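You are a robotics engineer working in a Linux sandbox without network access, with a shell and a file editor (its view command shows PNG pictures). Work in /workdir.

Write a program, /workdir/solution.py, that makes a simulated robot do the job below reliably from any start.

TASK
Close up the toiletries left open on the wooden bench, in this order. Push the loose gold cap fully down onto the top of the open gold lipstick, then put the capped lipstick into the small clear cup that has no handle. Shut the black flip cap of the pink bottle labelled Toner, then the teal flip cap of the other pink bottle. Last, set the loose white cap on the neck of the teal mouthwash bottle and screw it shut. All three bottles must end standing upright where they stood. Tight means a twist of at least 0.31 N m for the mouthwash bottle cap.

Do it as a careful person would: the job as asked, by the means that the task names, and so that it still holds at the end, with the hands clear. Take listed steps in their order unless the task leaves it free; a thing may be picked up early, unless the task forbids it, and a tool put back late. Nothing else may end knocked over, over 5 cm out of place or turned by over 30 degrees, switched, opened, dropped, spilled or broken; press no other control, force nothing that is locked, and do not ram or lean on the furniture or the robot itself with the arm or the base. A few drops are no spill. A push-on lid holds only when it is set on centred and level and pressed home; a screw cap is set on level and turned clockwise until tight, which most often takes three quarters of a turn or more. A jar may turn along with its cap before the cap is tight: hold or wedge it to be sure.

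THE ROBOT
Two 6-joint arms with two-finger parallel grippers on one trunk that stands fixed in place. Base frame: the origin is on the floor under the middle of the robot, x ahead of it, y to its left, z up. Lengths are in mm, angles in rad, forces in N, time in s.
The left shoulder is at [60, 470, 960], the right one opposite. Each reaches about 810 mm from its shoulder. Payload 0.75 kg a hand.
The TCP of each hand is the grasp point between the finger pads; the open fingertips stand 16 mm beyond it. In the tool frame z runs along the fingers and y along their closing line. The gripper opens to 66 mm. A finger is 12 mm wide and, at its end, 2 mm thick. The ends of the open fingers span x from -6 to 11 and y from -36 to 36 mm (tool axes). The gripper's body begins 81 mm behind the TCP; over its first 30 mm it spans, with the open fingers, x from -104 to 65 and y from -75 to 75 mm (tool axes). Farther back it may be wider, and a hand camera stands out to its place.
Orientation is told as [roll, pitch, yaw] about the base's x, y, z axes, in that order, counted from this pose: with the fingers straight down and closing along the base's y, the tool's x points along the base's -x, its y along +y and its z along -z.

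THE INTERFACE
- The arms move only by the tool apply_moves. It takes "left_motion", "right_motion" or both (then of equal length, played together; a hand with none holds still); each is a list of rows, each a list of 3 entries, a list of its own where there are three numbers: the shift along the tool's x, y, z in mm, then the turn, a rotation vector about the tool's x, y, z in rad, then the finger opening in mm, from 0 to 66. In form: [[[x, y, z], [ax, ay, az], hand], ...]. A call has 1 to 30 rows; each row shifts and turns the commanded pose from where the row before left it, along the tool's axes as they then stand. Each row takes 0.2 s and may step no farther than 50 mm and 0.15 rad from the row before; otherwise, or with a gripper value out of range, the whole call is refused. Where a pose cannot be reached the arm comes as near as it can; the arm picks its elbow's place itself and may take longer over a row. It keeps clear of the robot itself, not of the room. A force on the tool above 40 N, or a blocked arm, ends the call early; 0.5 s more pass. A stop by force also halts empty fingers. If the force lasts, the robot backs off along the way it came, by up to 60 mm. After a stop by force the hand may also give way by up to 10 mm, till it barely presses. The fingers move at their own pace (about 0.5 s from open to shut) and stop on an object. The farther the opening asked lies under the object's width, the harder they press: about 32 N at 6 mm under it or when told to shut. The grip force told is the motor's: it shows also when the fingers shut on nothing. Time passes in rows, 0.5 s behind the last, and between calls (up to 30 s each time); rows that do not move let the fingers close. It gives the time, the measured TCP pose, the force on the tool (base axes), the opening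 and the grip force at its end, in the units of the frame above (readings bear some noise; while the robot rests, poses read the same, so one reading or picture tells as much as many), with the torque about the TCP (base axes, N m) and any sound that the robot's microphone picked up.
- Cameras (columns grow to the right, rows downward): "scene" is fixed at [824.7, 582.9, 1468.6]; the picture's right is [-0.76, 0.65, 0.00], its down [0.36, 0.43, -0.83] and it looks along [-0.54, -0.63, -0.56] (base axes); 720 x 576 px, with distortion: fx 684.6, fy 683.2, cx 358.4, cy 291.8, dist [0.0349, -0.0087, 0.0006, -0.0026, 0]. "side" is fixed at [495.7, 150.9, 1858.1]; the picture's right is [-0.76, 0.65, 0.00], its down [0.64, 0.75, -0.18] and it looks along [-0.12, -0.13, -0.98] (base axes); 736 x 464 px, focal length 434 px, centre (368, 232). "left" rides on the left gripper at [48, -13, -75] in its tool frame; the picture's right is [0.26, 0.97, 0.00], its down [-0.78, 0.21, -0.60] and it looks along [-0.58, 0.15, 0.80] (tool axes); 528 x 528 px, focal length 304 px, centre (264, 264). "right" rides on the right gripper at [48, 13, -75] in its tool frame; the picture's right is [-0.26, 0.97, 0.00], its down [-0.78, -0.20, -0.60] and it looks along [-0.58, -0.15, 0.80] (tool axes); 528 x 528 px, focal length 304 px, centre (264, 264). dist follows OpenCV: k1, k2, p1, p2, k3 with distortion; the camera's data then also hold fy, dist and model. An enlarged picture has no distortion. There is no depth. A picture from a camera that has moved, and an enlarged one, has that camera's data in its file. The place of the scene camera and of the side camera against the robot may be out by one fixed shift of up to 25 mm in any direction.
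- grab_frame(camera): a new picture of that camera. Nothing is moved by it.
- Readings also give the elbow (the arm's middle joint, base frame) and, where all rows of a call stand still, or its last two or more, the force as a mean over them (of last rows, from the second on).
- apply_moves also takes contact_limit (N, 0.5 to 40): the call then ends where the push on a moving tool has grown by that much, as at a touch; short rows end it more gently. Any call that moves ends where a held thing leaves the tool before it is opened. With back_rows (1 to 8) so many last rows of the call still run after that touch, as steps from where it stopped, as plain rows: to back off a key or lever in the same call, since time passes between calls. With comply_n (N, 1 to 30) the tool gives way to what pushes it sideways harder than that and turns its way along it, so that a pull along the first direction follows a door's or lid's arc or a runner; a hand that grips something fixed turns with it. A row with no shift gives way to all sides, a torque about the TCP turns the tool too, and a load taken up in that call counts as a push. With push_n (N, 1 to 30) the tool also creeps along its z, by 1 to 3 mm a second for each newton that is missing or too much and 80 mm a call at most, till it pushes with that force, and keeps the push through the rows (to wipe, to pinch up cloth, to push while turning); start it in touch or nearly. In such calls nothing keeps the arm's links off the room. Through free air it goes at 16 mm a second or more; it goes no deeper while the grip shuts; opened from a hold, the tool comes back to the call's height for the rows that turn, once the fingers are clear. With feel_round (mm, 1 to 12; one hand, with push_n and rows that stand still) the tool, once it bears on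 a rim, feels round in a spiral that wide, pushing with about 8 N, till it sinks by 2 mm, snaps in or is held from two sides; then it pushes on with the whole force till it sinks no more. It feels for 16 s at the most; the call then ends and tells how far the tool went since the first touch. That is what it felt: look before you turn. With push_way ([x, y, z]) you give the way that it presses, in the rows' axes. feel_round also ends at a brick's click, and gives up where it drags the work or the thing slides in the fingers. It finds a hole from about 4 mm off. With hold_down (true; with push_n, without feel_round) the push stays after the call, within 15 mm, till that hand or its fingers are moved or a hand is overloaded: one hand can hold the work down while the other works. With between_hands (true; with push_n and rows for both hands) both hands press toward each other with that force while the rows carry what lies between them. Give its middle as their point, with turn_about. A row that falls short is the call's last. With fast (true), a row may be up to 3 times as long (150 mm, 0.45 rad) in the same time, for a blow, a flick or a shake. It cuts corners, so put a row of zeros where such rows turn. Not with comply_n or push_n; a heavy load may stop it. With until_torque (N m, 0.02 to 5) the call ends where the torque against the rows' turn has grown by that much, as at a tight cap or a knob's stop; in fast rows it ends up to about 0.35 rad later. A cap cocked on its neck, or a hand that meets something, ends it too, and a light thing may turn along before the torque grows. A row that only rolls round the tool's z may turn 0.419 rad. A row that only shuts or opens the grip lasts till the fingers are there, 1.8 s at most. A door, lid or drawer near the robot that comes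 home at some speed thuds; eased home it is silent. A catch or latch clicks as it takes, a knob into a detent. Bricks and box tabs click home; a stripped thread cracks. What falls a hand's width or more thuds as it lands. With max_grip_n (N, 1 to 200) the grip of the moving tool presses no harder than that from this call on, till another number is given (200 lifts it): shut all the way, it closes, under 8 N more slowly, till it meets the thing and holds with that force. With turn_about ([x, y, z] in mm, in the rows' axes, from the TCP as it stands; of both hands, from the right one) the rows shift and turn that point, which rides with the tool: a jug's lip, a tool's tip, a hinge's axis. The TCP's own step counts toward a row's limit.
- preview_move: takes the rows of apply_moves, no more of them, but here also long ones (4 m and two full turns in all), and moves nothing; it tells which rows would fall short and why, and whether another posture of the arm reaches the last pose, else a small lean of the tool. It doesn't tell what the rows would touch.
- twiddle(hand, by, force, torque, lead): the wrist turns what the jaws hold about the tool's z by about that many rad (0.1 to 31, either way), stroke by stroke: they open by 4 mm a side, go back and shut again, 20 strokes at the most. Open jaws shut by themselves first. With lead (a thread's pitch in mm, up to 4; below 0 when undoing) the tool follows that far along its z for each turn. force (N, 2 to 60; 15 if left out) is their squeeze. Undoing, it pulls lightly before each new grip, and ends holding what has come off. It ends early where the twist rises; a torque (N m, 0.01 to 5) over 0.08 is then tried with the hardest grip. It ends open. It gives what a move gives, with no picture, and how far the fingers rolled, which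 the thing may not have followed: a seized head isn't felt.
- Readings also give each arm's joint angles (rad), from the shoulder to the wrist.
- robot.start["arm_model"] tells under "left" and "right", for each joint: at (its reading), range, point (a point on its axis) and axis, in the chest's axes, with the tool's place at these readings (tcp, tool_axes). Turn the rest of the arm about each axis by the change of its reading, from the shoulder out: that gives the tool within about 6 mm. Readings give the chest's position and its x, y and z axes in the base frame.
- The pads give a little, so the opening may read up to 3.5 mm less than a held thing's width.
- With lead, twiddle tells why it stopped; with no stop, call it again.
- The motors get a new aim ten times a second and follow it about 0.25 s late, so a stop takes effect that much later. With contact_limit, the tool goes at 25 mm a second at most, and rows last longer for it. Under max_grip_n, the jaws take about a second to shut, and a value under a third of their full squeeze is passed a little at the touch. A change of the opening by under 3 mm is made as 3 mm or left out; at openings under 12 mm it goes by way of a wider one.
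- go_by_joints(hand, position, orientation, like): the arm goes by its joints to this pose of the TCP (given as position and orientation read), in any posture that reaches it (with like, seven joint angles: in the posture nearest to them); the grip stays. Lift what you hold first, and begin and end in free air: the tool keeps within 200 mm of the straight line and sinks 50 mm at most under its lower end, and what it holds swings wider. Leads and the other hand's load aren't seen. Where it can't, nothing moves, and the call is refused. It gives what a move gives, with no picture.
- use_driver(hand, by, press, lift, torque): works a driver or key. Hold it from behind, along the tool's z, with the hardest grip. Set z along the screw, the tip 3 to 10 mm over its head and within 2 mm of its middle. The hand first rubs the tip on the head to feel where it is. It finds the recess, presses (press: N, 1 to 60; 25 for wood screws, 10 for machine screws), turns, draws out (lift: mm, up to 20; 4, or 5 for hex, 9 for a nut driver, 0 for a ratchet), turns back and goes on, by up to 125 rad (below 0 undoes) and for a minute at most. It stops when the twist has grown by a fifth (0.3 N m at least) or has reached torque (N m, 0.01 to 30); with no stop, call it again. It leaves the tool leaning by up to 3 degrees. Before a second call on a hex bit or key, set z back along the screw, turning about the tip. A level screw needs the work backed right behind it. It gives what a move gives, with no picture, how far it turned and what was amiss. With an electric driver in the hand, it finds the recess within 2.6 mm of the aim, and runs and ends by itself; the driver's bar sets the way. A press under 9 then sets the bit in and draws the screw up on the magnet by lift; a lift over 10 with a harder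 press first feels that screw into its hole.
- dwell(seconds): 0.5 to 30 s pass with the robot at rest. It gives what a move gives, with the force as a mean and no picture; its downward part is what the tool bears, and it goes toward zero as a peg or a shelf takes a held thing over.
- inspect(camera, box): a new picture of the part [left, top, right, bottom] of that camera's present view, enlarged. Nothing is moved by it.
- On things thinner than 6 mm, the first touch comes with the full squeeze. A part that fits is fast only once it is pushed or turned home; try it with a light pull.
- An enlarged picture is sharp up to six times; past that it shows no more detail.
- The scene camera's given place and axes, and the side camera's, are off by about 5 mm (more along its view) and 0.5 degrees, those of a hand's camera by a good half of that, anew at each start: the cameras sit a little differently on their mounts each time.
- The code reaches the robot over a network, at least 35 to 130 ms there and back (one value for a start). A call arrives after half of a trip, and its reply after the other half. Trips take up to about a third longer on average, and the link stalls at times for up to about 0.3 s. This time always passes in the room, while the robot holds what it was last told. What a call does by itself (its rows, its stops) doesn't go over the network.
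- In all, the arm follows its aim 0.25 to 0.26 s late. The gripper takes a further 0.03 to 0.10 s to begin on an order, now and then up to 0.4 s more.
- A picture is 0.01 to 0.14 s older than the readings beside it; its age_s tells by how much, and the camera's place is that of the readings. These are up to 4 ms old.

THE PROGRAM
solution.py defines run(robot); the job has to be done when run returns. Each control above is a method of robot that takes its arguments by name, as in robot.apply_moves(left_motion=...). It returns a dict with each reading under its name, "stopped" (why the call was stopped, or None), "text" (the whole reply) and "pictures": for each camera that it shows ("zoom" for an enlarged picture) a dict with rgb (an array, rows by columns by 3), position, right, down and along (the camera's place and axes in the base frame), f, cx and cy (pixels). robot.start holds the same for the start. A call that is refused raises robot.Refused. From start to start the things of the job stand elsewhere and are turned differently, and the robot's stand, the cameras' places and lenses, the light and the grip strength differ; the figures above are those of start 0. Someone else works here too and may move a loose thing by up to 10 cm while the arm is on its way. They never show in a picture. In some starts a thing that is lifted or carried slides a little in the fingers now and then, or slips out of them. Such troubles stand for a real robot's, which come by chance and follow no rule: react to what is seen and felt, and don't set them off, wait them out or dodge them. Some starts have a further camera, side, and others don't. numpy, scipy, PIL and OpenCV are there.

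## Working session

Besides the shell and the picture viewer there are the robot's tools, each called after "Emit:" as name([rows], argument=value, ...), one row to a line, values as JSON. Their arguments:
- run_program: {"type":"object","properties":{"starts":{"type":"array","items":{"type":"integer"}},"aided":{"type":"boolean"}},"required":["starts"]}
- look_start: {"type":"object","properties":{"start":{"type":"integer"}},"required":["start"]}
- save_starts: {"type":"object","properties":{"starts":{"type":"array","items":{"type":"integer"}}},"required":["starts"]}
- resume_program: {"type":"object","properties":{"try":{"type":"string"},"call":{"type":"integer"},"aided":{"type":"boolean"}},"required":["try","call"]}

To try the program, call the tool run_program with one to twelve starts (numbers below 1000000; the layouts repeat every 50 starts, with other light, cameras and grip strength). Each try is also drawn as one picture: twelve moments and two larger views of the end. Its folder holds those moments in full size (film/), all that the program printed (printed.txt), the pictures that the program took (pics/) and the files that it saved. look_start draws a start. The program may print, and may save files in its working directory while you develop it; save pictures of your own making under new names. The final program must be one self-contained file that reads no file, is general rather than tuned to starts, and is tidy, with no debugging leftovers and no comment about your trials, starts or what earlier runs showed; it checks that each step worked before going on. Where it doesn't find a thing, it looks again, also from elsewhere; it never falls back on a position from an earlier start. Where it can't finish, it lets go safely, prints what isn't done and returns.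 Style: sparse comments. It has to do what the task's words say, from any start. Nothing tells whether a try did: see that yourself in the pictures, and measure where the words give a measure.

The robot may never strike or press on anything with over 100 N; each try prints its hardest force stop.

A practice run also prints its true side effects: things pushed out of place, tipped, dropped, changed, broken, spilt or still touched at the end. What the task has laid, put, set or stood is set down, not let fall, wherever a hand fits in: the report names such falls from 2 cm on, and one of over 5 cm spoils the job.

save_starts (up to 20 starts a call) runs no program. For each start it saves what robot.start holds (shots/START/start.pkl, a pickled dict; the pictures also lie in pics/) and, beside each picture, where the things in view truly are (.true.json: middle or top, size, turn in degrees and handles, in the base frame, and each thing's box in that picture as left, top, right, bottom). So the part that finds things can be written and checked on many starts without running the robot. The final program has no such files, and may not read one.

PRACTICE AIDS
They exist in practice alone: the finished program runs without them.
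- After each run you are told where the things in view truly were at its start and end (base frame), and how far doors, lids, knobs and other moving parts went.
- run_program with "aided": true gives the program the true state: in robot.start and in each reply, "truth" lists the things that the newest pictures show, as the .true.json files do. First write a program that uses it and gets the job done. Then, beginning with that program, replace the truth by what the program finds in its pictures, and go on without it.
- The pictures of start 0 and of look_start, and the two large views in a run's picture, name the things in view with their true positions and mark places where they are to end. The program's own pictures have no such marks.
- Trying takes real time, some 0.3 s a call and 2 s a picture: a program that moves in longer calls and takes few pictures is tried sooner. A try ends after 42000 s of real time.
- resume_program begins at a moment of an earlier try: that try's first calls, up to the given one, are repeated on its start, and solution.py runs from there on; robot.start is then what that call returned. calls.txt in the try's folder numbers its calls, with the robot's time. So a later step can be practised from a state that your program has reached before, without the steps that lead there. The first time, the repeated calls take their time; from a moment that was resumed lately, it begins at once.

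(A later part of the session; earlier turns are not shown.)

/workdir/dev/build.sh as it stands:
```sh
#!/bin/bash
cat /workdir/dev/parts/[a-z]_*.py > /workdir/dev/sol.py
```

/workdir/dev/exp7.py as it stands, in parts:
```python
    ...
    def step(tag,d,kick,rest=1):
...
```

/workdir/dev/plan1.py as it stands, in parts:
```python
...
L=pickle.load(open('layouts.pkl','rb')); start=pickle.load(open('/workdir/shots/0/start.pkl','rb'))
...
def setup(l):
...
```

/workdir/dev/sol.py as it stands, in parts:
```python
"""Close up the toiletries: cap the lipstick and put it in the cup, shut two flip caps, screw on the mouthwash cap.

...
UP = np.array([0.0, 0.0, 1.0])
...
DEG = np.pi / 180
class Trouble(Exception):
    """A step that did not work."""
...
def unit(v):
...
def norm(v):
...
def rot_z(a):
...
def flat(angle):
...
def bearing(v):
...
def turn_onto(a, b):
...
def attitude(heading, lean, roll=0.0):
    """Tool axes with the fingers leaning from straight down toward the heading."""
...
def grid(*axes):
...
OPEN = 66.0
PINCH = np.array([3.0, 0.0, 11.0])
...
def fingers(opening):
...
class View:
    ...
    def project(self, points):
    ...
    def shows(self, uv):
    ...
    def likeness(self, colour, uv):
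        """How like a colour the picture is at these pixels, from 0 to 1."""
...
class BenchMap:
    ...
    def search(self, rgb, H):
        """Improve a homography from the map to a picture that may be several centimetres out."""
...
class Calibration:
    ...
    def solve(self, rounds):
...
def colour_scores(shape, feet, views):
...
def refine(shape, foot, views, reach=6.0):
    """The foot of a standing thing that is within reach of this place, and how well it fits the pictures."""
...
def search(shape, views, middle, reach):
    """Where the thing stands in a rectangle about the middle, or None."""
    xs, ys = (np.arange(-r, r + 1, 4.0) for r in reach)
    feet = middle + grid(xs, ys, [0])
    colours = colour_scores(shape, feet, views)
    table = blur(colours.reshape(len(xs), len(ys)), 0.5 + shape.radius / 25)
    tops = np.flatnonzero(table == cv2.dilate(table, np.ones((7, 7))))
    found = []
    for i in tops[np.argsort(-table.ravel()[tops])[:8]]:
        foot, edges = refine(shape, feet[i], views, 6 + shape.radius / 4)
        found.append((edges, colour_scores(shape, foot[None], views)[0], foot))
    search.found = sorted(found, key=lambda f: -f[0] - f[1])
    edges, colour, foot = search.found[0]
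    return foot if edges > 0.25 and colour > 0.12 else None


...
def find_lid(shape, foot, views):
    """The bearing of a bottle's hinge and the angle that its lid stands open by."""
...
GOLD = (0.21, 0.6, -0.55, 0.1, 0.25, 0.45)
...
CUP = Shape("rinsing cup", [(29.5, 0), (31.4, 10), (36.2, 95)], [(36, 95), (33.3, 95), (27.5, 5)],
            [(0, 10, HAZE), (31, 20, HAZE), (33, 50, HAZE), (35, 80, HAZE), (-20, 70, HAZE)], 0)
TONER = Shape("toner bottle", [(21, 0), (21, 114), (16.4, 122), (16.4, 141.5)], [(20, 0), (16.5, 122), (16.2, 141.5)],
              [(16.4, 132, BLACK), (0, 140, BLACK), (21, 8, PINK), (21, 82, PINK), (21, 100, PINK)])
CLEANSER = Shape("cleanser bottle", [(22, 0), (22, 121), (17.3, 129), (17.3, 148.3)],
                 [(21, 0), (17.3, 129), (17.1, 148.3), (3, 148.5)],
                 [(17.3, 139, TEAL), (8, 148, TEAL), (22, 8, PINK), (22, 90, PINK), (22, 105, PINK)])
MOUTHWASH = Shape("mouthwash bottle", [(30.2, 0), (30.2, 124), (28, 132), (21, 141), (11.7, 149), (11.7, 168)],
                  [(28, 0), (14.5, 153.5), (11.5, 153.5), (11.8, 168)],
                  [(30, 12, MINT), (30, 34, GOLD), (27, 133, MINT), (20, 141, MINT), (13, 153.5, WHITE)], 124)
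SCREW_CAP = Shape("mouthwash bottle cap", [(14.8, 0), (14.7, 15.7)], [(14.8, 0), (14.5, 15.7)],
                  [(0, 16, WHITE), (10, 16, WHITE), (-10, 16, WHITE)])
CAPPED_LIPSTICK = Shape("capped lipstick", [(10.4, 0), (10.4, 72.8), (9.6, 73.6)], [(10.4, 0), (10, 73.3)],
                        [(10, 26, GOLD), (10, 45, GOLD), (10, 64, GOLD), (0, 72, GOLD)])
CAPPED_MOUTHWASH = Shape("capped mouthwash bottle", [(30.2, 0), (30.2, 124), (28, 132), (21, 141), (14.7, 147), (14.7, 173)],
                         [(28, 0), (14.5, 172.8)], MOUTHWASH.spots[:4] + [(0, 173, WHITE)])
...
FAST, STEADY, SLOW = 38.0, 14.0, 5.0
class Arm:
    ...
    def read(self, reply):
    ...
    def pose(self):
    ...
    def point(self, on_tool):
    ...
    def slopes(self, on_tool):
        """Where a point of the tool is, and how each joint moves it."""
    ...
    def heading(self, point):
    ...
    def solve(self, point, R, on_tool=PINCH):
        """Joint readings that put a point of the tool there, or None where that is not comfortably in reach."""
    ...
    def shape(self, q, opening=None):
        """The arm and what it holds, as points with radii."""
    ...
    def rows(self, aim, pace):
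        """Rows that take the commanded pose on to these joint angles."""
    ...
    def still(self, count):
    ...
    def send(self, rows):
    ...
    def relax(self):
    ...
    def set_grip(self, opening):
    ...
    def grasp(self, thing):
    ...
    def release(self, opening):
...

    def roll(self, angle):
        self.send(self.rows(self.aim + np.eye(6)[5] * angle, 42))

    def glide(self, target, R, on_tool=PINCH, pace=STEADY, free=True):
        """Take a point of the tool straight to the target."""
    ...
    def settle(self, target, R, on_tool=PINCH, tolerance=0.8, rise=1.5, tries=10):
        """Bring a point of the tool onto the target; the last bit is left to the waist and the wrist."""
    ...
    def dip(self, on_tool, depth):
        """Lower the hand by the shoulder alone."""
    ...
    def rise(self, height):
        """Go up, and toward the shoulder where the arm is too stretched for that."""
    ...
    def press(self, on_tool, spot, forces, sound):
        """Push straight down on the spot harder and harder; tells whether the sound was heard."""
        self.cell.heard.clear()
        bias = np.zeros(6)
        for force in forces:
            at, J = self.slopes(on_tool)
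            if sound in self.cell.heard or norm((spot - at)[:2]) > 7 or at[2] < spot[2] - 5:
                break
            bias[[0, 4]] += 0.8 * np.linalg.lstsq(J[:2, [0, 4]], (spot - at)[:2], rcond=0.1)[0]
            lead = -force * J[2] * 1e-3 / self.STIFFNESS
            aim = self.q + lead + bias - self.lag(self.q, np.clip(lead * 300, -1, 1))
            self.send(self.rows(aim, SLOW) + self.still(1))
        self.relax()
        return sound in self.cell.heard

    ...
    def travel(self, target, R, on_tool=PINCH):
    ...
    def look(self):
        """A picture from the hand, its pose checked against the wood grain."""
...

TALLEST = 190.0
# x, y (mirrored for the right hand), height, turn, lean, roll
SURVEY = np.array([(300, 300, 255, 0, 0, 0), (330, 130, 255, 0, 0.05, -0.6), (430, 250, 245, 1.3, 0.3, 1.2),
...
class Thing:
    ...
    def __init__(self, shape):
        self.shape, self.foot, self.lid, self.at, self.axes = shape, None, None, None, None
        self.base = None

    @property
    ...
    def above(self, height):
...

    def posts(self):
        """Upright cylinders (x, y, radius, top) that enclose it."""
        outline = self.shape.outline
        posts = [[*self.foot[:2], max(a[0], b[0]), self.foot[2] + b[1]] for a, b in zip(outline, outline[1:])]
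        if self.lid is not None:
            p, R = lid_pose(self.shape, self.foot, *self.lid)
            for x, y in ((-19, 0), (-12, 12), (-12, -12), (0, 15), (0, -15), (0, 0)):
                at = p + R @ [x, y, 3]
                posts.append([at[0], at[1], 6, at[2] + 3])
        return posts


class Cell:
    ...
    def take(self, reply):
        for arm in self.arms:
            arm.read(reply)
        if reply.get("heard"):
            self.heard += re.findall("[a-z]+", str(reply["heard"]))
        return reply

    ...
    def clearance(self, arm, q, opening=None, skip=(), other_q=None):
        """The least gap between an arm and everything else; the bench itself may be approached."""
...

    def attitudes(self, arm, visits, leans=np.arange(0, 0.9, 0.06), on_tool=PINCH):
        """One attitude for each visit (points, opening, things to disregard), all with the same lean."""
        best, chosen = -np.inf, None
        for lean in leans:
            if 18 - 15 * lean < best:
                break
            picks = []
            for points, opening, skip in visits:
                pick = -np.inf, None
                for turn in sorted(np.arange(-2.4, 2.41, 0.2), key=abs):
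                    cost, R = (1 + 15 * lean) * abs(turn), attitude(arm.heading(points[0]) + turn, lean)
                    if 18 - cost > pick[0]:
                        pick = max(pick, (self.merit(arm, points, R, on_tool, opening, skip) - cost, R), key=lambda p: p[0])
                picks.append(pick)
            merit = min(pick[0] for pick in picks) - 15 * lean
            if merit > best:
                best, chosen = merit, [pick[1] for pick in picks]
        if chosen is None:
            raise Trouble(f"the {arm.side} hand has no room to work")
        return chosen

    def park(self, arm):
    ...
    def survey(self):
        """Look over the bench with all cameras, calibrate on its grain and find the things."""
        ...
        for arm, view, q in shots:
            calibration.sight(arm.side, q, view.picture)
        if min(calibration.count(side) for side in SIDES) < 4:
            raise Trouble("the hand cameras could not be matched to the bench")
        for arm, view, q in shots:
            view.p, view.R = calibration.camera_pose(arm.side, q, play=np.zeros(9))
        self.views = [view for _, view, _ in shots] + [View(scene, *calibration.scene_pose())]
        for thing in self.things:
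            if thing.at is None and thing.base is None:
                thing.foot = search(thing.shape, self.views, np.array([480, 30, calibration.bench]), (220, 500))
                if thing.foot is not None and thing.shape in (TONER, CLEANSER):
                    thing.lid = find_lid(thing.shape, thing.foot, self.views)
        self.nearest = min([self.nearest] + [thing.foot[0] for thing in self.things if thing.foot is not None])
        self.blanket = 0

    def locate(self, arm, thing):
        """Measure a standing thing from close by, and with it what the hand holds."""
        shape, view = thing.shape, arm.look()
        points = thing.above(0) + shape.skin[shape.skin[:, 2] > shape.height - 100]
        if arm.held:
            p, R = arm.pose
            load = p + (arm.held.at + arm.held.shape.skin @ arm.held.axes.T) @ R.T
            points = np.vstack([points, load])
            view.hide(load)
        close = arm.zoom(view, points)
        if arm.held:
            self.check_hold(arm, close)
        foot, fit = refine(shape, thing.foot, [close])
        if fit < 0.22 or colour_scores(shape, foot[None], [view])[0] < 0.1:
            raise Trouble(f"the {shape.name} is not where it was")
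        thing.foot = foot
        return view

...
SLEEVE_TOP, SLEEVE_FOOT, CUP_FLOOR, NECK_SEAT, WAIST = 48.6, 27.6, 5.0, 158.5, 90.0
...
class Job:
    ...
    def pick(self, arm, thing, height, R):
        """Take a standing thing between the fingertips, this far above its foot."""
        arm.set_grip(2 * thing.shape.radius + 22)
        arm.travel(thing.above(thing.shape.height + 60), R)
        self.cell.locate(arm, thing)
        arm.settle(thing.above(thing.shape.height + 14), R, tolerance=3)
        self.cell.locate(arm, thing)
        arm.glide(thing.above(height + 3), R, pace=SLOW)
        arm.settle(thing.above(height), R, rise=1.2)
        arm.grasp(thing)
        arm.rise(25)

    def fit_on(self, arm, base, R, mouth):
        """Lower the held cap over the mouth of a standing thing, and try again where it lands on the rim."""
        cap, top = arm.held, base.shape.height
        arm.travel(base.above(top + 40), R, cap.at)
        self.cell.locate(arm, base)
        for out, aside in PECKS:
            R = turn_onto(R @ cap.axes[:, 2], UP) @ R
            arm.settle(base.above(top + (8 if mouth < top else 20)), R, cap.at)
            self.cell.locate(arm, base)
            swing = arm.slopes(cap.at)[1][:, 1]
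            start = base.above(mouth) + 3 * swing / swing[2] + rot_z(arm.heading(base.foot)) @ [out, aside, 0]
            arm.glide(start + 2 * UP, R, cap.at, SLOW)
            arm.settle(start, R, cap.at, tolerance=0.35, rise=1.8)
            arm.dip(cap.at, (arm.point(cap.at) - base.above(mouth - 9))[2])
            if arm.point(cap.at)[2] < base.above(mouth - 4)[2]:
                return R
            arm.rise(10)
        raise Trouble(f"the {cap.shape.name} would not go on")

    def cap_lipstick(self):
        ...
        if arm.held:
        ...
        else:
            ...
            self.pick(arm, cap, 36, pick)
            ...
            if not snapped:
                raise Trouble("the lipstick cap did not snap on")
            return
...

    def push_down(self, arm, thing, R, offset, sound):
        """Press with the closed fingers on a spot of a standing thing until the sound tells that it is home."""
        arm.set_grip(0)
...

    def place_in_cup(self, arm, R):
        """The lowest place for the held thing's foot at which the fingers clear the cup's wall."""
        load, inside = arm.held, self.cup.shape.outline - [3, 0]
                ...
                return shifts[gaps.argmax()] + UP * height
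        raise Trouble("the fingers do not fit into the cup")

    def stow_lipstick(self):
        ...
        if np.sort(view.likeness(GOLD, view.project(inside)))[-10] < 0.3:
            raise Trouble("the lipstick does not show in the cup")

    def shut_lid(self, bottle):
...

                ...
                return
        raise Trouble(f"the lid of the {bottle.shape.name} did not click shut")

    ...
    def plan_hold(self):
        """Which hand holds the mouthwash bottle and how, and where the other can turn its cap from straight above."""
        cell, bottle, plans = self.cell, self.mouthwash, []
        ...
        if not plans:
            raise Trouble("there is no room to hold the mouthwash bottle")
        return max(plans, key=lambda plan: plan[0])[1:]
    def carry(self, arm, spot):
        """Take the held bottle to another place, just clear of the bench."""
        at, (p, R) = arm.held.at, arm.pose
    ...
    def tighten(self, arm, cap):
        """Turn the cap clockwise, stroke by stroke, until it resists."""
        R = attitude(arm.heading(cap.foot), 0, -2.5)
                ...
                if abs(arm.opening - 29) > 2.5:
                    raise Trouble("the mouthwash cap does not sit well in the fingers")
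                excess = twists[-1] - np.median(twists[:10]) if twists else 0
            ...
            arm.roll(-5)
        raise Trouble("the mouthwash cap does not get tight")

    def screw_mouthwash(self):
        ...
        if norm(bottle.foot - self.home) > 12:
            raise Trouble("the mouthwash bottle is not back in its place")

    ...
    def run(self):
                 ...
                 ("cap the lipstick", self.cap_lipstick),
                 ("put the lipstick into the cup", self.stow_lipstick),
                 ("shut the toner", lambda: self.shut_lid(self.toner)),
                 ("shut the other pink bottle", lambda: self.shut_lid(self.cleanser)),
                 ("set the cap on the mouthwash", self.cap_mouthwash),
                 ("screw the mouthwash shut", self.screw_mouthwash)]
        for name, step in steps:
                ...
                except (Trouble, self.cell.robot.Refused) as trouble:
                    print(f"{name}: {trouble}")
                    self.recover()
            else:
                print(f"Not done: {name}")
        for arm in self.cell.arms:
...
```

```bash
cd /workdir/dev; cp -r parts parts_v1; cp sol.py sol_v1.py
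python - <<'E'
import re
def sub(f,a,b,n=1):
    s=open(f).read(); assert s.count(a)>=1,(f,a); open(f,'w').write(s.replace(a,b) if n==0 else s.replace(a,b,n))
c='parts/c_arm.py'
sub(c,'''        self.cell.heard.clear()
        bias = np.zeros(6)''','''        bias = np.zeros(6)''')
sub(c,'''            self.send(self.rows(aim, SLOW) + self.still(1))
        self.relax()''','''            try:
                self.send(self.rows(aim, STEADY) + self.still(force < 18))
            except Trouble:
                break
        self.relax()''')
sub(c,'''    def roll(self, angle):''','''    def holds(self):
        return self.held is not None and -5 < self.opening - 2 * self.held.shape.radius < 3

    def roll(self, angle):''')
b='parts/b_vision.py'
sub(b,'''    search.found = sorted(found, key=lambda f: -f[0] - f[1])
    edges, colour, foot = search.found[0]
''','''    edges, colour, foot = max(found, key=lambda f: f[0] + f[1])
''')
s=open(b).read(); i=s.index('CAPPED_MOUTHWASH = '); open(b,'w').write(s[:i])
d='parts/d_cell.py'
sub(d,'''        self.base = None
''','''        self.home, self.base = None, None
''')
sub(d,'''        for arm in self.arms:
            self.park(arm)
        scene =''','''        for arm in self.arms:
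            self.park(arm)
            if not arm.held:
                arm.set_grip(OPEN)
        scene =''')
sub(d,'''            if thing.at is None and thing.base is None:
                thing.foot = search(thing.shape, self.views, np.array([480, 30, calibration.bench]), (220, 500))
                if thing.foot is not None and thing.shape in (TONER, CLEANSER):
                    thing.lid = find_lid(thing.shape, thing.foot, self.views)
''','''            if thing.at is None and thing.base is None:
                self.find(thing)
        for thing in self.things:
            if thing.base:
                thing.foot = thing.base.above(NECK_SEAT)
''')
sub(d,'''    def locate(self, arm, thing):''','''    def find(self, thing):
        bench = self.calibration.bench
        foot, fit = (None, 0) if thing.foot is None else refine(thing.shape, np.r_[thing.foot[:2], bench], self.views)
        if fit < 0.4:
            foot = search(thing.shape, self.views, np.array([480, 30, bench]), (220, 500))
        if foot is None:
            return
        thing.foot = foot
        if thing.shape in (TONER, CLEANSER):
            way, angle = find_lid(thing.shape, foot, self.views)
            thing.lid = (way, angle) if angle > 40 * DEG or thing.lid is None else (thing.lid[0], angle)

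    def locate(self, arm, thing):''')
sub(d,'''        if fit < 0.22 or colour_scores(shape, foot[None], [view])[0] < 0.1:''','''        if fit < (0.25 if colour_scores(shape, foot[None], [view])[0] > 0.1 else 0.5):''')
sub(d,'''TALLEST = 190.0
''','''TALLEST, NECK_SEAT = 190.0, 158.5
''')
sub(d,'''    def attitudes(self, arm, visits, leans=np.arange(0, 0.9, 0.06), on_tool=PINCH):''','''    def attitudes(self, arm, visits, leans=np.arange(0, 0.9, 0.06)):''')
sub(d,'''self.merit(arm, points, R, on_tool, opening, skip) - cost''','''self.merit(arm, points, R, PINCH, opening, skip) - cost''')
E
cat > parts/e_job.py <<'E'


# ---------------------------------------------------------------- the job

FINGERTIP = np.array([7.5, 0.0, 15.5])
ROLL_AXIS = np.array([0.0, 0.0, 11.0])
BODY_GRIP = np.array([3.0, 0.0, 6.0])
SLEEVE_TOP, SLEEVE_FOOT, CUP_FLOOR, WAIST = 48.6, 27.6, 5.0, 90.0
# Offsets (outward, sideways) to try when a cap lands on the rim.
PECKS = np.array([(0, 0), (0.6, 0), (-0.6, 0), (0, 0.6), (0, -0.6), (0, 0), (1.2, 0), (-1.2, 0), (0.7, 0.6), (-0.7, -0.6),
                  (0.7, -0.6), (-0.7, 0.6), (1.9, 0), (-1.9, 0)])
# A fingertip's way over a flip lid: from the hinge toward the front, and above the hinge.
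SWIPE = [(-28, 52), (-28, 22), (-8, 22), (7, 22), (14, 20), (19, 17)]
PUSHES = (3, 5, 7, 9, 11, 13, 15, 17, 20, 24, 29)
TWIST = 0.4
ATTEMPTS = 4


class Job:
    def __init__(self, robot):
        self.cell = Cell(robot)
        self.gold_cap, self.lipstick, self.cup, self.toner, self.cleanser, self.mouthwash, self.white_cap = self.cell.things
        self.tight = False

    def look_over(self):
        if not self.cell.views:
            self.cell.survey()
        for thing in self.cell.things:
            thing.above(0)

    def pick(self, arm, thing, height, R):
        """Take a standing thing between the fingertips, this far above its foot."""
        arm.set_grip(2 * thing.shape.radius + 22)
        arm.travel(thing.above(thing.shape.height + 60), R)
        self.cell.locate(arm, thing)
        arm.settle(thing.above(thing.shape.height + 14), R, tolerance=3)
        self.cell.locate(arm, thing)
        arm.glide(thing.above(height + 3), R, pace=SLOW)
        arm.settle(thing.above(height), R, rise=1.2)
        thing.home = thing.foot
        arm.grasp(thing)
        arm.rise(25)

    def put_back(self, arm):
        thing = arm.held
        R = self.cell.attitudes(arm, [([thing.home + UP * (thing.shape.height + h) for h in (0, 60)], None, ())], [thing.lean])[0]
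        arm.travel(thing.home + 60 * UP, R, thing.at)
        arm.settle(thing.home + 6 * UP, R, thing.at)
        arm.glide(thing.home, R, thing.at, SLOW, free=False)
        arm.release(2 * thing.shape.radius + 22)
        arm.rise(50)

    def fit_on(self, arm, base, R, mouth, pecks):
        """Lower the held cap over the mouth of a standing thing, and try again where it lands on the rim."""
        cap, top = arm.held, base.shape.height
        arm.travel(base.above(top + 40), R, cap.at)
        self.cell.locate(arm, base)
        for out, aside in pecks:
            R = turn_onto(R @ cap.axes[:, 2], UP) @ R
            arm.settle(base.above(top + (8 if mouth < top else 20)), R, cap.at)
            self.cell.locate(arm, base)
            swing = arm.slopes(cap.at)[1][:, 1]
            start = base.above(mouth) + 3 * swing / swing[2] + rot_z(arm.heading(base.foot)) @ [out, aside, 0]
            arm.glide(start + 2 * UP, R, cap.at, SLOW)
            arm.settle(start, R, cap.at, tolerance=0.35, rise=1.8)
            arm.dip(cap.at, (arm.point(cap.at) - base.above(mouth - 9))[2])
            if arm.point(cap.at)[2] < base.above(mouth - 4)[2]:
                return R
            arm.rise(10)
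        raise Trouble(f"the {cap.shape.name} would not go on")

    def seat(self, arm, base, height, forces, sound):
        """Press the held cap down to its seat at this height on the base."""
        cap = arm.held
        spot = arm.point(cap.at) * [1, 1, 0] + base.above(height) * UP
        if not arm.press(cap.at, spot, forces, sound) and arm.point(cap.at)[2] < spot[2] - 5:
            raise Trouble(f"the {cap.shape.name} found no seat")

    def push_down(self, arm, thing, R, offset, sound):
        """Press with the closed fingers on a spot of a standing thing until the sound tells that it is home."""
        arm.settle(thing.foot + offset + 5 * UP, R, FINGERTIP, rise=2.5)
        arm.dip(FINGERTIP, 5)
        arm.press(FINGERTIP, thing.foot + offset, PUSHES, sound)
        arm.rise(15)

    def cap_lipstick(self):
        cell, arm, cap, stick = self.cell, self.cell.left, self.gold_cap, self.lipstick
        if cap in cell.things:
            visits = [([stick.above(h) for h in (64, 144)], 26, (stick,)),
                      ([self.cup.above(h) for h in (75, 175)], 26, (self.cup,))]
            if arm.held:
                R = cell.attitudes(arm, visits[:1], [cap.lean])[0]
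            else:
                R, _, pick = cell.attitudes(arm, visits + [([cap.above(h) for h in (36, 106)], 43, (cap,))])
                self.pick(arm, cap, 36, pick)
            R = self.fit_on(arm, stick, R, SLEEVE_TOP, PECKS)
            arm.glide(arm.point(cap.at) * [1, 1, 0] + stick.above(SLEEVE_FOOT + 1) * UP, R, cap.at, SLOW, free=False)
            self.seat(arm, stick, SLEEVE_FOOT, PUSHES[:7], "snap")
            cell.things.remove(cap)
            stick.shape, stick.home, stick.foot = CAPPED_LIPSTICK, stick.foot, None
            stick.at, stick.axes, arm.held = cap.at - cap.axes[:, 2] * SLEEVE_FOOT, cap.axes, stick
            if "snap" not in cell.heard:
                arm.release(43)
            arm.rise(25)
        if "snap" not in cell.heard:
            R = cell.attitudes(arm, [([stick.above(h) for h in (78, 134)], 0, (stick,))])[0]
            arm.set_grip(0)
            arm.travel(stick.above(114), R)
            cell.locate(arm, stick)
            self.push_down(arm, stick, R, UP * stick.shape.height, "snap")
        if "snap" not in cell.heard:
            raise Trouble("the lipstick cap did not snap on")

    def place_in_cup(self, arm, R):
        """The lowest place for the held thing's foot at which the fingers clear the cup's wall."""
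        load, inside = arm.held, self.cup.shape.outline - [3, 0]
        points = (np.vstack([fingers(27), load.at + load.shape.skin @ load.axes.T]) - load.at) @ R.T
        shifts = grid(np.arange(-18, 19, 1.0), [0], [0]) @ rot_z(bearing(-R[:, 0])).T
        for height in np.arange(CUP_FLOOR, CUP_FLOOR + 45, 2):
            low = points[points[:, 2] + height < inside[-1, 1] + 3]
            gaps = (np.interp(low[:, 2] + height, inside[:, 1], inside[:, 0])
                    - np.linalg.norm(low[:, :2] + shifts[:, None, :2], axis=2)).min(1)
            if gaps.max() > 1.5:
                return shifts[gaps.argmax()] + UP * height
        raise Trouble("the fingers do not fit into the cup")

    def stow_lipstick(self):
        cell, arm, stick, cup = self.cell, self.cell.left, self.lipstick, self.cup
        visit = [cup.above(h) for h in (75, 175)], 26, (cup,)
        if not arm.held and not stick.base:
            self.pick(arm, stick, 63, cell.attitudes(arm, [([stick.above(h) for h in (63, 134)], 43, (stick,)), visit])[0])
        R = cell.attitudes(arm, [visit], [stick.lean])[0]
        hover = cup.above(90) + R[:, 2] / R[2, 2] * 95
        arm.travel(hover, R)
        cell.locate(arm, cup)
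        if arm.held:
            place = self.place_in_cup(arm, R)
            arm.settle(cup.above(CUP.height + 15) + place * [1, 1, 0], R, stick.at, tolerance=2, rise=3)
            cell.locate(arm, cup)
            arm.settle(cup.above(CUP.height - 45) + place * [1, 1, 0], R, stick.at, rise=3)
            arm.glide(cup.foot + place + 4 * UP, R, stick.at, SLOW)
            arm.glide(cup.foot + place, R, stick.at, SLOW, free=False)
            arm.release(27)
            stick.base = cup
            arm.rise(50)
            arm.glide(cup.above(90) + R[:, 2] / R[2, 2] * 70, R)
        view = arm.look()
        inside = view.project(cup.foot + grid(np.arange(-21, 22, 3), np.arange(-21, 22, 3), [30, 50, 70]))
        print('gold', np.sort(view.likeness(GOLD, inside) * view.shows(inside))[[-100, -40, -20, -5]])
        if np.sum(view.likeness(GOLD, inside[view.shows(inside)]) > 0.3) < 20:
            raise Trouble("the lipstick does not show in the cup")

    def plan_swipe(self, bottle):
        """The hand, its attitude and the fingertip that can draw a lid forward without leaning over it."""
        cell, hinge, plans = self.cell, flat(bottle.lid[0]), []
        for arm in cell.arms:
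            for lean, turn in grid(np.arange(0.12, 1.35, 0.08), np.arange(-1.2, 1.21, 0.1)):
                R = attitude(arm.heading(bottle.foot) + turn, lean)
                if R[:, 2] @ hinge < 0.12 or unit(R[:2, 2]) @ hinge[:2] < np.cos(52 * DEG):
                    plans.append((15 * lean + (1 + 15 * lean) * abs(turn), arm, R))
        best = -np.inf, None
        for cost, arm, R in sorted(plans, key=lambda plan: plan[0]):
            if 18 - cost < best[0]:
                break
            tip = np.array([5, np.copysign(30, R[:, 1] @ hinge), 15.5])
            merit = cell.merit(arm, [bottle.over_lid(*SWIPE[i]) for i in (0, 1, -1)], R, tip, 60, (bottle,)) - cost
            if merit > best[0]:
                merit = min(merit, cell.merit(arm, [bottle.over_lid(26, 5)], R, FINGERTIP, 0, (bottle,)) - cost)
                best = max(best, (merit, (arm, R, tip)), key=lambda plan: plan[0])
        if best[1] is None:
            raise Trouble(f"there is no room to shut the {bottle.shape.name}")
        return best[1]

    def shut_lid(self, bottle):
        cell, stand_off = self.cell, FINGERTIP + [0, 0, 60]
        for arm in cell.arms:
            cell.park(arm)
        arm, R, tip = self.plan_swipe(bottle)
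        arm.set_grip(60)
        arm.travel(bottle.over_lid(17, 35), R, stand_off)
        cell.locate(arm, bottle)
        if "click" not in cell.heard:
            aside = -4 * np.cross(UP, flat(bottle.lid[0])) * (np.cross(UP, flat(bottle.lid[0])) @ R[:, 2])
            arm.glide(bottle.over_lid(*SWIPE[0]), R, tip + [0, 0, 15])
            for stop in SWIPE:
                arm.glide(bottle.over_lid(*stop) + aside, R, tip, SLOW)
            bottle.lid = bottle.lid[0], 30 * DEG
            arm.rise(20)
        for forward in (25, 29):
            if "click" not in cell.heard:
                arm.set_grip(0)
                arm.glide(bottle.over_lid(17, 35), R, FINGERTIP + [0, 0, 35])
                cell.locate(arm, bottle)
                arm.glide(bottle.over_lid(forward - 3, 34), R, FINGERTIP)
                arm.glide(bottle.over_lid(forward, 14), R, FINGERTIP, SLOW)
                self.push_down(arm, bottle, R, bottle.over_lid(forward, 6.6) - bottle.foot, "click")
        if "click" not in cell.heard:
            raise Trouble(f"the lid of the {bottle.shape.name} did not click shut")
        bottle.lid = bottle.lid[0], 0.0
        arm.glide(bottle.over_lid(17, 35), R, stand_off)
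        cell.locate(arm, bottle)

    def cap_mouthwash(self):
        cell, arm, cap, bottle = self.cell, self.cell.right, self.white_cap, self.mouthwash
        cell.park(cell.left)
        visit = [bottle.above(h) for h in (168, 220)], 45, (bottle, cap)
        if arm.held or cap.base:
            R = cell.attitudes(arm, [visit], [cap.lean])[0]
        else:
            R, pick = cell.attitudes(arm, [visit, ([cap.above(h) for h in (10, 76)], 52, (cap,))])
            self.pick(arm, cap, 10, pick)
        if arm.held:
            self.fit_on(arm, bottle, R, MOUTHWASH.height, PECKS + [0.7, 0])
            self.seat(arm, bottle, NECK_SEAT, (2, 4), "")
            arm.release(45)
            cap.base, cap.foot, bottle.home = bottle, cap.above(NECK_SEAT), bottle.foot
            arm.rise(30)
        else:
            arm.travel(cap.above(45), R)
        cell.locate(arm, cap)
        bottle.foot = cap.foot - UP * NECK_SEAT

    def plan_hold(self):
        """Which hand holds the mouthwash bottle and how, and where the other can turn its cap from straight above."""
        cell, bottle, plans = self.cell, self.mouthwash, []
        own = bottle, self.white_cap
        posts = cell.posts(own)
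        spots = bottle.foot + grid(np.arange(-260, 61, 20), np.arange(-200, 361, 20), [0])
        spots = spots[spots[:, 0] >= min(cell.nearest, bottle.foot[0])]
        for holder, turner in (cell.arms, cell.arms[::-1]):
            def room(foot, turn, back=0):
                R, grip = attitude(holder.heading(foot) + turn, 1.35), BODY_GRIP + [0, 0, back]
                q = holder.solve(foot + UP * WAIST, R, grip)
                return -np.inf if q is None or q[2] < 0.8 else cell.merit(holder, [foot + UP * WAIST], R, grip, OPEN, own)

            turns = {turn: min(room(foot, turn, back) for foot in (bottle.foot, bottle.home) for back in (0, 70))
                     - 8 * abs(turn) for turn in np.arange(-1.2, 1.21, 0.1)}
            turn = max(turns, key=turns.get)
            for spot in sorted(spots, key=lambda spot: norm(spot - bottle.foot)) if turns[turn] > -np.inf else []:
                way = np.vstack([np.linspace(end, spot, 9) for end in (bottle.foot, bottle.home)])
                top = [spot + UP * h for h in (162, 195)]
                if ((norm(spot - bottle.foot) == 0 or (cdist(way[:, :2], posts[:, :2]) - posts[:, 2]).min() > 42)
                        and cell.merit(turner, top, attitude(turner.heading(spot), 0), ROLL_AXIS, 45, own) > 12
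                        and min(room(foot, turn) for foot in way) > 6):
                    plans.append((turns[turn] - norm(spot - bottle.foot) / 25, holder, turner, turn, spot))
                    break
        if not plans:
            raise Trouble("there is no room to hold the mouthwash bottle")
        return max(plans, key=lambda plan: plan[0])[1:]

    def carry(self, arm, spot):
        """Take the held bottle to another place, just clear of the bench."""
        at, R = arm.held.at, arm.pose[1]
        start = arm.point(at)
        if norm((spot - start)[:2]) < 6:
            return
        arm.load = 3.0
        for _ in range(4):
            arm.glide(start + 10 * UP, R, at, SLOW, free=False)
            arm.load += 0.3 * (start[2] + 10 - arm.point(at)[2])
        R = rot_z(arm.heading(spot) - arm.heading(start)) @ R
        arm.glide(spot + 10 * UP, R, at, 9)
        arm.settle(spot + 7 * UP, R, at, tolerance=1.5, rise=3)
        arm.glide(spot, R, at, 3, free=False)
        arm.load = 0.0
        arm.relax()

    def let_stand(self, arm):
        """Set the held bottle down where it stood, and draw the hand away."""
        self.carry(arm, arm.held.home)
        arm.release(OPEN)
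        self.white_cap.foot = self.mouthwash.above(NECK_SEAT)
        arm.glide(arm.point(BODY_GRIP), arm.pose[1], BODY_GRIP + [0, 0, 70], SLOW)

    def tighten(self, arm, cap):
        """Turn the cap clockwise, stroke by stroke, until it resists."""
        R = attitude(arm.heading(cap.foot), 0, -2.5)
        arm.set_grip(45)
        arm.travel(cap.above(36), R, ROLL_AXIS)
        self.cell.locate(arm, cap)
        arm.glide(cap.above(9), R, ROLL_AXIS, SLOW)
        twists = []
        for stroke in range(4):
            arm.settle(cap.above(6 - min(stroke, 1) * 2), R, ROLL_AXIS, tolerance=0.5)
            arm.set_grip(0)
            while arm.q[5] < 2.5:
                if abs(arm.opening - 29) > 2.5:
                    raise Trouble("the mouthwash cap does not sit well in the fingers")
                excess = twists[-1] - np.median(twists[:10]) if twists else 0
                if excess > TWIST:
                    arm.release(45)
                    return
                arm.roll(0.14 if excess < 0.1 else 0.05)
                twists.append(arm.moment[2])
            arm.release(45)
            arm.roll(-5)
        raise Trouble("the mouthwash cap does not get tight")

    def screw_mouthwash(self):
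        cell, bottle, cap = self.cell, self.mouthwash, self.white_cap
        for arm in cell.arms:
            cell.park(arm)
        holder, turner, turn, spot = self.plan_hold()
        R = attitude(holder.heading(bottle.foot) + turn, 1.35)
        holder.set_grip(OPEN)
        holder.travel(bottle.above(WAIST), R, BODY_GRIP + [0, 0, 70])
        foot = bottle.foot
        cell.locate(holder, bottle)
        bottle.foot = foot
        holder.settle(bottle.above(WAIST), R, BODY_GRIP + [0, 0, 35], rise=3)
        holder.glide(bottle.above(WAIST), R, BODY_GRIP, SLOW)
        holder.grasp(bottle)
        if not self.tight:
            self.carry(holder, spot)
            cap.foot = holder.point(bottle.at) + UP * NECK_SEAT
            self.tighten(turner, cap)
            self.tight = True
            turner.rise(30)
            cell.park(turner)
        self.let_stand(holder)
        cell.locate(holder, bottle)
        if norm(bottle.foot - bottle.home) > 12:
            raise Trouble("the mouthwash bottle is not back in its place")

    def withdraw(self):
        """Get both hands clear; a cap or the lipstick stays in the hand that still holds it."""
        for arm in sorted(self.cell.arms, key=lambda arm: arm.held is self.mouthwash):
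            arm.load = 0.0
            if not arm.holds():
                arm.release(min(max(arm.opening + 12, 27), OPEN))
            if arm.held is self.mouthwash:
                self.let_stand(arm)
            elif self.cell.clearance(arm, arm.q) < 15:
                arm.relax()
                arm.rise(40)
            self.cell.park(arm)

    def recover(self):
        self.withdraw()
        self.cell.survey()

    def let_go(self):
        self.withdraw()
        for arm in self.cell.arms:
            if arm.held:
                self.put_back(arm)
                self.cell.park(arm)

    def attempt(self, name, step, first_aid):
        for count in range(ATTEMPTS):
            try:
                if count:
                    first_aid()
                step()
                return True
            except (Trouble, self.cell.robot.Refused) as trouble:
                print(f"{name}: {trouble}")
        return False

    def run(self):
        steps = [("find the toiletries", self.look_over),
                 ("cap the lipstick", self.cap_lipstick),
                 ("put the lipstick into the cup", self.stow_lipstick),
                 ("shut the toner", lambda: self.shut_lid(self.toner)),
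                 ("shut the other pink bottle", lambda: self.shut_lid(self.cleanser)),
                 ("set the cap on the mouthwash", self.cap_mouthwash),
                 ("screw the mouthwash shut", self.screw_mouthwash)]
        while steps and self.attempt(*steps[0], self.recover):
            steps.pop(0)
            self.cell.heard.clear()
        self.attempt("take the hands away", self.let_go, self.withdraw)
        print("Not done: " + "; ".join(name for name, _ in steps) if steps else "All done.")


def run(robot):
    Job(robot).run()
E
python - <<'E'
def sub(f,a,b):
    s=open(f).read(); assert s.count(a)==1,(f,a); open(f,'w').write(s.replace(a,b))
d='/workdir/dev/parts/d_cell.py'
sub(d,'''    def posts(self):
        """Upright''','''    def over_lid(self, forward, height):
        """A point this far in front of a flip lid's hinge and this high above it."""
        return self.above(self.shape.height + 0.5 + height) + flat(self.lid[0]) * (self.shape.outline[-1, 0] + 0.6 - forward)

    def posts(self):
        """Upright''')
sub(d,'''                thing.foot = thing.base.above(NECK_SEAT)''','''                thing.foot = thing.base.above(NECK_SEAT if thing.shape is SCREW_CAP else 0)''')
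E
./build.sh
cat > plan3.py <<'E'
from plan1 import *
for i in range(int(sys.argv[1]),int(sys.argv[2])):
    job,cell=setup(L[i]); t=time.time(); out=[str(i)]
    cell.things.remove(job.gold_cap); cell.things.remove(job.lipstick)
    for b in (job.toner,job.cleanser):
        try:
            arm,R,tip=job.plan_swipe(b); q=arm.solve(b.over_lid(*SWIPE[1]),R,tip)
            out+=[str(b.foot[:2].round()),arm.side[0]+d(arm,R,b.foot),f"psi{np.arccos(unit(R[:2,2])@flat(b.lid[0])[:2])/DEG:.0f} q2 {q[2]:.2f}",'' if arm.solve(b.over_lid(17,35),R,FINGERTIP+[0,0,60]) is not None else 'NOVIEW']
        except Trouble as e: out.append(str(e))
        b.lid=(b.lid[0],0)
    job.white_cap.foot=job.mouthwash.above(NECK_SEAT); job.mouthwash.home=job.mouthwash.foot
    try:
        h,tu,turn,spot=job.plan_hold(); out+=[h.side,f'{turn:.1f}',str((spot-job.mouthwash.foot)[:2])]
    except Trouble as e: out.append(str(e))
    print(*out,f'{time.time()-t:.0f}s',flush=True)
E
(python plan3.py 0 20 > /tmp/p1 &  python plan3.py 20 40 > /tmp/p2; wait); cat /tmp/p1 /tmp/p2 | sed 's/  */ /g'
```

```text
0 [540. 30.] l(0.84,-0.2) psi54 q2 0.96 [ 520. -200.] r(0.20,+0.0) psi150 q2 1.20 left 0.0 [0. 0.] 1s
1 [590. -20.] r(1.08,+0.3) psi58 q2 0.91 [ 570. -250.] r(0.28,+0.0) psi157 q2 1.20 right 0.0 [ 0. 80.] 0s
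2 [590. -20.] r(1.00,+0.4) psi63 q2 0.73 [ 570. -250.] r(0.28,+0.0) psi157 q2 1.20 left 0.0 [-80. -80.] 1s
3 [540. -70.] r(0.68,+0.3) psi57 q2 0.87 [ 520. -300.] r(0.12,+0.0) psi160 q2 1.35 right -0.1 [-120. 260.] 0s
4 [540. -20.] r(0.92,+0.2) psi55 q2 1.03 [ 520. -250.] r(0.12,+0.0) psi154 q2 1.24 left 0.0 [ 0. -40.] 0s
5 [540. -20.] l(1.00,-0.2) psi57 q2 0.93 [ 520. -250.] r(0.12,+0.0) psi154 q2 1.24 left 0.3 [-60. -20.] 0s
6 [590. -70.] r(0.92,+0.3) psi54 q2 0.94 [ 570. -300.] r(0.20,+0.0) psi162 q2 1.20 NOVIEW right 0.0 [-100. 300.] 0s
7 [540. -20.] r(0.92,+0.2) psi55 q2 1.03 [ 520. -250.] r(0.12,+0.0) psi154 q2 1.24 left 0.0 [0. 0.] 0s
8 [590. -20.] l(1.24,-0.2) psi54 q2 0.92 [ 570. -250.] r(0.28,+0.0) psi157 q2 1.20 left 0.0 [-20. -20.] 0s
9 [590. -70.] r(1.00,+0.5) psi66 q2 0.95 [ 570. -300.] r(0.20,+0.0) psi162 q2 1.20 NOVIEW left 0.0 [-40. -80.] 0s
10 [540. 30.] l(0.84,-0.2) psi54 q2 0.96 [ 520. -200.] r(0.20,+0.0) psi150 q2 1.20 left 0.0 [0. 0.] 0s
11 [540. -20.] r(0.92,+0.4) psi66 q2 0.97 [ 520. -250.] r(0.12,+0.0) psi154 q2 1.24 left 0.0 [-60. -80.] 0s
12 [540. -20.] r(0.92,+0.2) psi55 q2 1.03 [ 520. -250.] r(0.12,+0.0) psi154 q2 1.24 left 0.0 [0. 0.] 0s
13 [540. -20.] l(1.00,-0.2) psi57 q2 0.93 [ 520. -250.] r(0.12,+0.0) psi154 q2 1.24 left 0.1 [-40. -20.] 0s
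14 [590. -70.] r(0.92,+0.3) psi54 q2 0.94 [ 570. -300.] r(0.20,+0.0) psi162 q2 1.20 NOVIEW left 0.0 [0. 0.] 0s
15 [590. -20.] l(1.24,-0.2) psi54 q2 0.92 [ 570. -250.] r(0.28,+0.0) psi157 q2 1.20 right -0.7 [-160. 260.] 0s
16 [590. 30.] l(1.08,-0.3) psi57 q2 0.97 [ 570. -200.] r(0.36,+0.0) psi152 q2 1.17 left 0.0 [ 0. -40.] 0s
17 [540. -20.] r(0.84,+0.2) psi55 q2 0.90 [ 520. -250.] r(0.12,+0.0) psi154 q2 1.24 left 0.0 [-20. 0.] 0s
18 [540. 30.] l(0.84,-0.2) psi54 q2 0.96 [ 520. -200.] r(0.20,+0.0) psi150 q2 1.20 left 0.0 [0. 0.] 0s
19 [590. 30.] l(1.08,-0.3) psi57 q2 0.97 [ 570. -200.] r(0.36,+0.0) psi152 q2 1.17 left 0.0 [ 0. -40.] 0s
20 [540. -20.] l(1.00,-0.2) psi57 q2 0.93 [ 520. -250.] r(0.12,+0.0) psi154 q2 1.24 left 0.0 [-20. 0.] 0s
21 [540. 80.] l(0.68,-0.3) psi56 q2 0.92 [ 520. -150.] r(0.28,+0.0) psi145 q2 1.14 left 0.0 [-40. -40.] 0s
22 [540. -70.] r(0.76,+0.3) psi57 q2 1.01 [ 520. -300.] r(0.12,+0.0) psi160 q2 1.35 left 0.0 [0. 0.] 0s
23 [590. -20.] l(1.24,-0.2) psi54 q2 0.92 [ 570. -250.] r(0.28,+0.0) psi157 q2 1.20 left 0.0 [-20. -20.] 0s
24 [540. -20.] r(0.84,+0.2) psi55 q2 0.90 [ 520. -250.] r(0.12,+0.0) psi154 q2 1.24 left 0.0 [-40. -60.] 0s
25 [540. -20.] r(0.92,+0.2) psi55 q2 1.03 [ 520. -250.] r(0.12,+0.0) psi154 q2 1.24 left 0.0 [0. 0.] 0s
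26 [540. -70.] r(0.76,+0.3) psi57 q2 1.01 [ 520. -300.] r(0.12,+0.0) psi160 q2 1.35 right 0.0 [-140. 260.] 0s
27 [540. -20.] r(0.92,+0.2) psi55 q2 1.03 [ 520. -250.] r(0.12,+0.0) psi154 q2 1.24 left 0.0 [0. 0.] 0s
28 [590. 30.] l(1.08,-0.3) psi57 q2 0.97 [ 570. -200.] r(0.36,+0.0) psi152 q2 1.17 left 0.0 [ 0. -40.] 0s
29 [540. -20.] r(0.92,+0.2) psi55 q2 1.03 [ 520. -250.] r(0.12,+0.0) psi154 q2 1.24 left 0.0 [0. 0.] 0s
30 [540. -70.] r(0.68,+0.3) psi57 q2 0.87 [ 520. -300.] r(0.12,+0.0) psi160 q2 1.35 left 0.0 [0. 0.] 0s
31 [590. -70.] r(0.92,+0.3) psi54 q2 0.94 [ 570. -300.] r(0.20,+0.0) psi162 q2 1.20 NOVIEW there is no room to hold the mouthwash bottle 0s
32 [540. 30.] l(0.84,-0.2) psi54 q2 0.96 [ 520. -200.] r(0.20,+0.0) psi150 q2 1.20 left 0.4 [-80. -60.] 0s
33 [540. -20.] r(0.92,+0.2) psi55 q2 1.03 [ 520. -250.] r(0.12,+0.0) psi154 q2 1.24 left 0.0 [-20. -20.] 0s
34 [540. 30.] l(0.84,-0.2) psi54 q2 0.96 [ 520. -200.] r(0.20,+0.0) psi150 q2 1.20 left 0.0 [ 0. -20.] 0s
35 [590. 30.] l(1.08,-0.3) psi57 q2 0.97 [ 570. -200.] r(0.36,+0.0) psi152 q2 1.17 left 0.0 [-40. -20.] 0s
36 [540. -20.] l(1.00,-0.2) psi57 q2 0.93 [ 520. -250.] r(0.12,+0.0) psi154 q2 1.24 left 0.0 [-20. 0.] 0s
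37 [590. 30.] l(1.08,-0.3) psi57 q2 0.97 [ 570. -200.] r(0.36,+0.0) psi152 q2 1.17 left 0.1 [-100. -40.] 0s
38 [540. -20.] l(1.00,-0.2) psi57 q2 0.93 [ 520. -250.] r(0.12,+0.0) psi154 q2 1.24 left 0.0 [-40. -20.] 0s
39 [540. -20.] r(0.92,+0.2) psi55 q2 1.03 [ 520. -250.] r(0.12,+0.0) psi154 q2 1.24 left 0.0 [0. 0.] 0s
```

```bash
cd /workdir/dev; python - <<'E'
import pickle,json,glob,numpy as np,collections
L=pickle.load(open('layouts.pkl','rb')); print(type(L),L[31])
C=collections.defaultdict(list)
for i in range(40):
    seen={}
    for f in glob.glob(f'/workdir/shots/{i}/**/*.true.json',recursive=True):
        d=json.load(open(f)); d=d if isinstance(d,list) else d.get('things',d)
        for t in d: seen[t['name']]=t
    for n,t in seen.items(): C[n].append((i,t))
for n,v in C.items():
    c=np.array([t['centre'] for _,t in v]); print(n,len(v),c.min(0),c.max(0),v[0][1].get('size'),v[0][1].get('foot_top_z'))
E
```

```text
<class 'list'> {'lipstick': array([522., -16.]), 'rinsing cup': array([501., 251.]), 'toner bottle lid': array([613., -70.]), 'cleanser bottle lid': array([ 546., -300.]), 'mouthwash bottle': array([ 590., -219.]), 'mouthwash bottle cap': array([ 430., -290.]), 'lipstick cap': array([470., 120.]), 'cleanser bottle': array([ 570., -300.]), 'toner bottle': array([590., -70.]), 'bath thermometer power button': array([635.,  72.])}
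lipstick 40 [334. -22. 884.] [544. 211. 884.] [21.0, 21.0, 68.0] [850.0, 918.0]
rinsing cup 40 [372. 116. 898.] [547. 410. 898.] [72.0, 72.0, 95.0] [850.0, 945.0]
toner bottle lid 40 [ 563.  -70. 1009.] [ 613.   80. 1009.] None None
cleanser bottle lid 40 [ 496. -300. 1016.] [ 546. -150. 1016.] None None
mouthwash bottle 40 [ 322. -219.  934.] [590.   4. 934.] [60.0, 60.0, 168.0] [850.0, 1018.0]
mouthwash bottle cap 40 [ 380. -290.  858.] [ 430. -140.  858.] [29.0, 29.0, 16.0] [850.0, 866.0]
lipstick cap 37 [420. 120. 873.] [470. 270. 873.] [21.0, 21.0, 46.0] [850.0, 896.0]
cleanser bottle 40 [ 520. -300.  924.] [ 570. -150.  924.] [44.0, 44.0, 149.0] [850.0, 999.0]
toner bottle 40 [540. -70. 921.] [590.  80. 921.] [42.0, 42.0, 142.0] [850.0, 992.0]
bath thermometer power button 25 [585.  72. 865.] [635. 222. 865.] None None
bath thermometer 23 [585. -10. 857.] [585. 140. 857.] [200.0, 28.0, 14.0] [850.0, 864.0]
nail buffer 21 [ 610. -210.  861.] [610. -60. 861.] [90.0, 24.0, 22.0] [850.0, 872.0]
blusher brush 11 [ 600. -390.  863.] [ 600. -390.  863.] [170.0, 29.0, 26.0] [850.0, 876.0]
bangle 6 [620. 335. 853.] [670. 410. 853.] [63.0, 63.0, 7.0] [850.0, 857.0]
press-on nail stand 5 [630. 600. 861.] [680. 730. 861.] [90.0, 32.0, 22.0] [850.0, 872.0]
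wax pot 2 [640. 205. 890.] [640. 255. 890.] [94.0, 161.0, 81.0] [850.0, 931.0]
finger ring 2 [695. 375. 852.] [695. 425. 852.] [28.0, 28.0, 5.0] [850.0, 855.0]
gel brush 1 [700. 590. 856.] [700. 590. 856.] [150.0, 15.0, 13.0] [850.0, 863.0]
```

```bash
cd /workdir/dev; cat > /tmp/t.py <<'E'
import sys; sys.path.insert(0,'/workdir/dev')
from plan1 import *
job,cell=setup(L[31]); cell.things.remove(job.gold_cap); cell.things.remove(job.lipstick)
job.toner.lid=(0,0); job.cleanser.lid=(np.pi,0); b=job.mouthwash; job.white_cap.foot=b.above(NECK_SEAT)
for lean in (1.35,1.15,1.5):
 for turn in np.arange(-1.6,0.3,0.15):
  arm=cell.right; o=[]
  for back in (0,70):
    R=attitude(arm.heading(b.foot)+turn,lean); q=arm.solve(b.above(WAIST),R,BODY_GRIP+[0,0,back])
    o+=[None if q is None else (round(q[2],2),round(cell.clearance(arm,q,OPEN,(b,job.white_cap)),1))]
  print(lean,round(turn,2),o)
E
python /tmp/t.py | sed 's/np.float64//g'
```

```text
1.35 -1.6 [None, None]
1.35 -1.45 [None, None]
1.35 -1.3 [((0.92), (-1.1)), ((0.81), (9.3))]
1.35 -1.15 [((1.16), (14.3)), ((1.16), (30.9))]
1.35 -1.0 [((1.35), (24.2)), ((1.41), (50.1))]
1.35 -0.85 [((1.51), (21.9)), ((1.62), (63.2))]
1.35 -0.7 [((1.65), (17.9)), ((1.8), (53.8))]
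1.35 -0.55 [((1.76), (11.6)), ((1.96), (44.1))]
1.35 -0.4 [((1.85), (3.3)), ((2.08), (34.1))]
1.35 -0.25 [((1.91), (-4.3)), ((2.16), (24.0))]
1.35 -0.1 [((1.95), (-11.5)), ((2.21), (13.9))]
1.35 0.05 [((1.95), (-20.1)), ((2.22), (2.9))]
1.35 0.2 [((1.93), (-19.0)), ((2.19), (-8.9))]
1.15 -1.6 [None, None]
1.15 -1.45 [((0.54), (-2.9)), None]
1.15 -1.3 [((0.89), (-0.4)), ((0.78), (6.6))]
1.15 -1.15 [((1.13), (14.3)), ((1.11), (27.5))]
1.15 -1.0 [((1.31), (23.7)), ((1.36), (47.5))]
1.15 -0.85 [((1.46), (20.7)), ((1.56), (59.3))]
1.15 -0.7 [((1.59), (15.8)), ((1.73), (50.2))]
1.15 -0.55 [((1.7), (8.2)), ((1.87), (40.9))]
1.15 -0.4 [((1.78), (0.7)), ((1.98), (31.4))]
1.15 -0.25 [((1.84), (-4.8)), ((2.06), (21.9))]
1.15 -0.1 [((1.87), (-11.7)), ((2.1), (11.4))]
1.15 0.05 [((1.87), (-19.5)), ((2.11), (0.5))]
1.15 0.2 [((1.85), (-19.6)), ((2.08), (-9.2))]
1.5 -1.6 [None, None]
1.5 -1.45 [None, None]
1.5 -1.3 [((0.92), (-0.1)), ((0.82), (15.2))]
1.5 -1.15 [((1.17), (14.3)), ((1.17), (34.1))]
1.5 -1.0 [((1.36), (24.5)), ((1.43), (52.7))]
1.5 -0.85 [((1.53), (22.6)), ((1.64), (58.2))]
1.5 -0.7 [((1.67), (18.8)), ((1.83), (55.4))]
1.5 -0.55 [((1.78), (13.3)), ((1.98), (45.5))]
1.5 -0.4 [((1.87), (5.4)), ((2.11), (35.4))]
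1.5 -0.25 [((1.94), (-3.6)), ((2.2), (25.0))]
1.5 -0.1 [((1.97), (-11.1)), ((2.25), (14.6))]
1.5 0.05 [((1.98), (-19.7)), ((2.26), (3.8))]
1.5 0.2 [((1.95), (-20.8)), ((2.22), (-7.8))]
```

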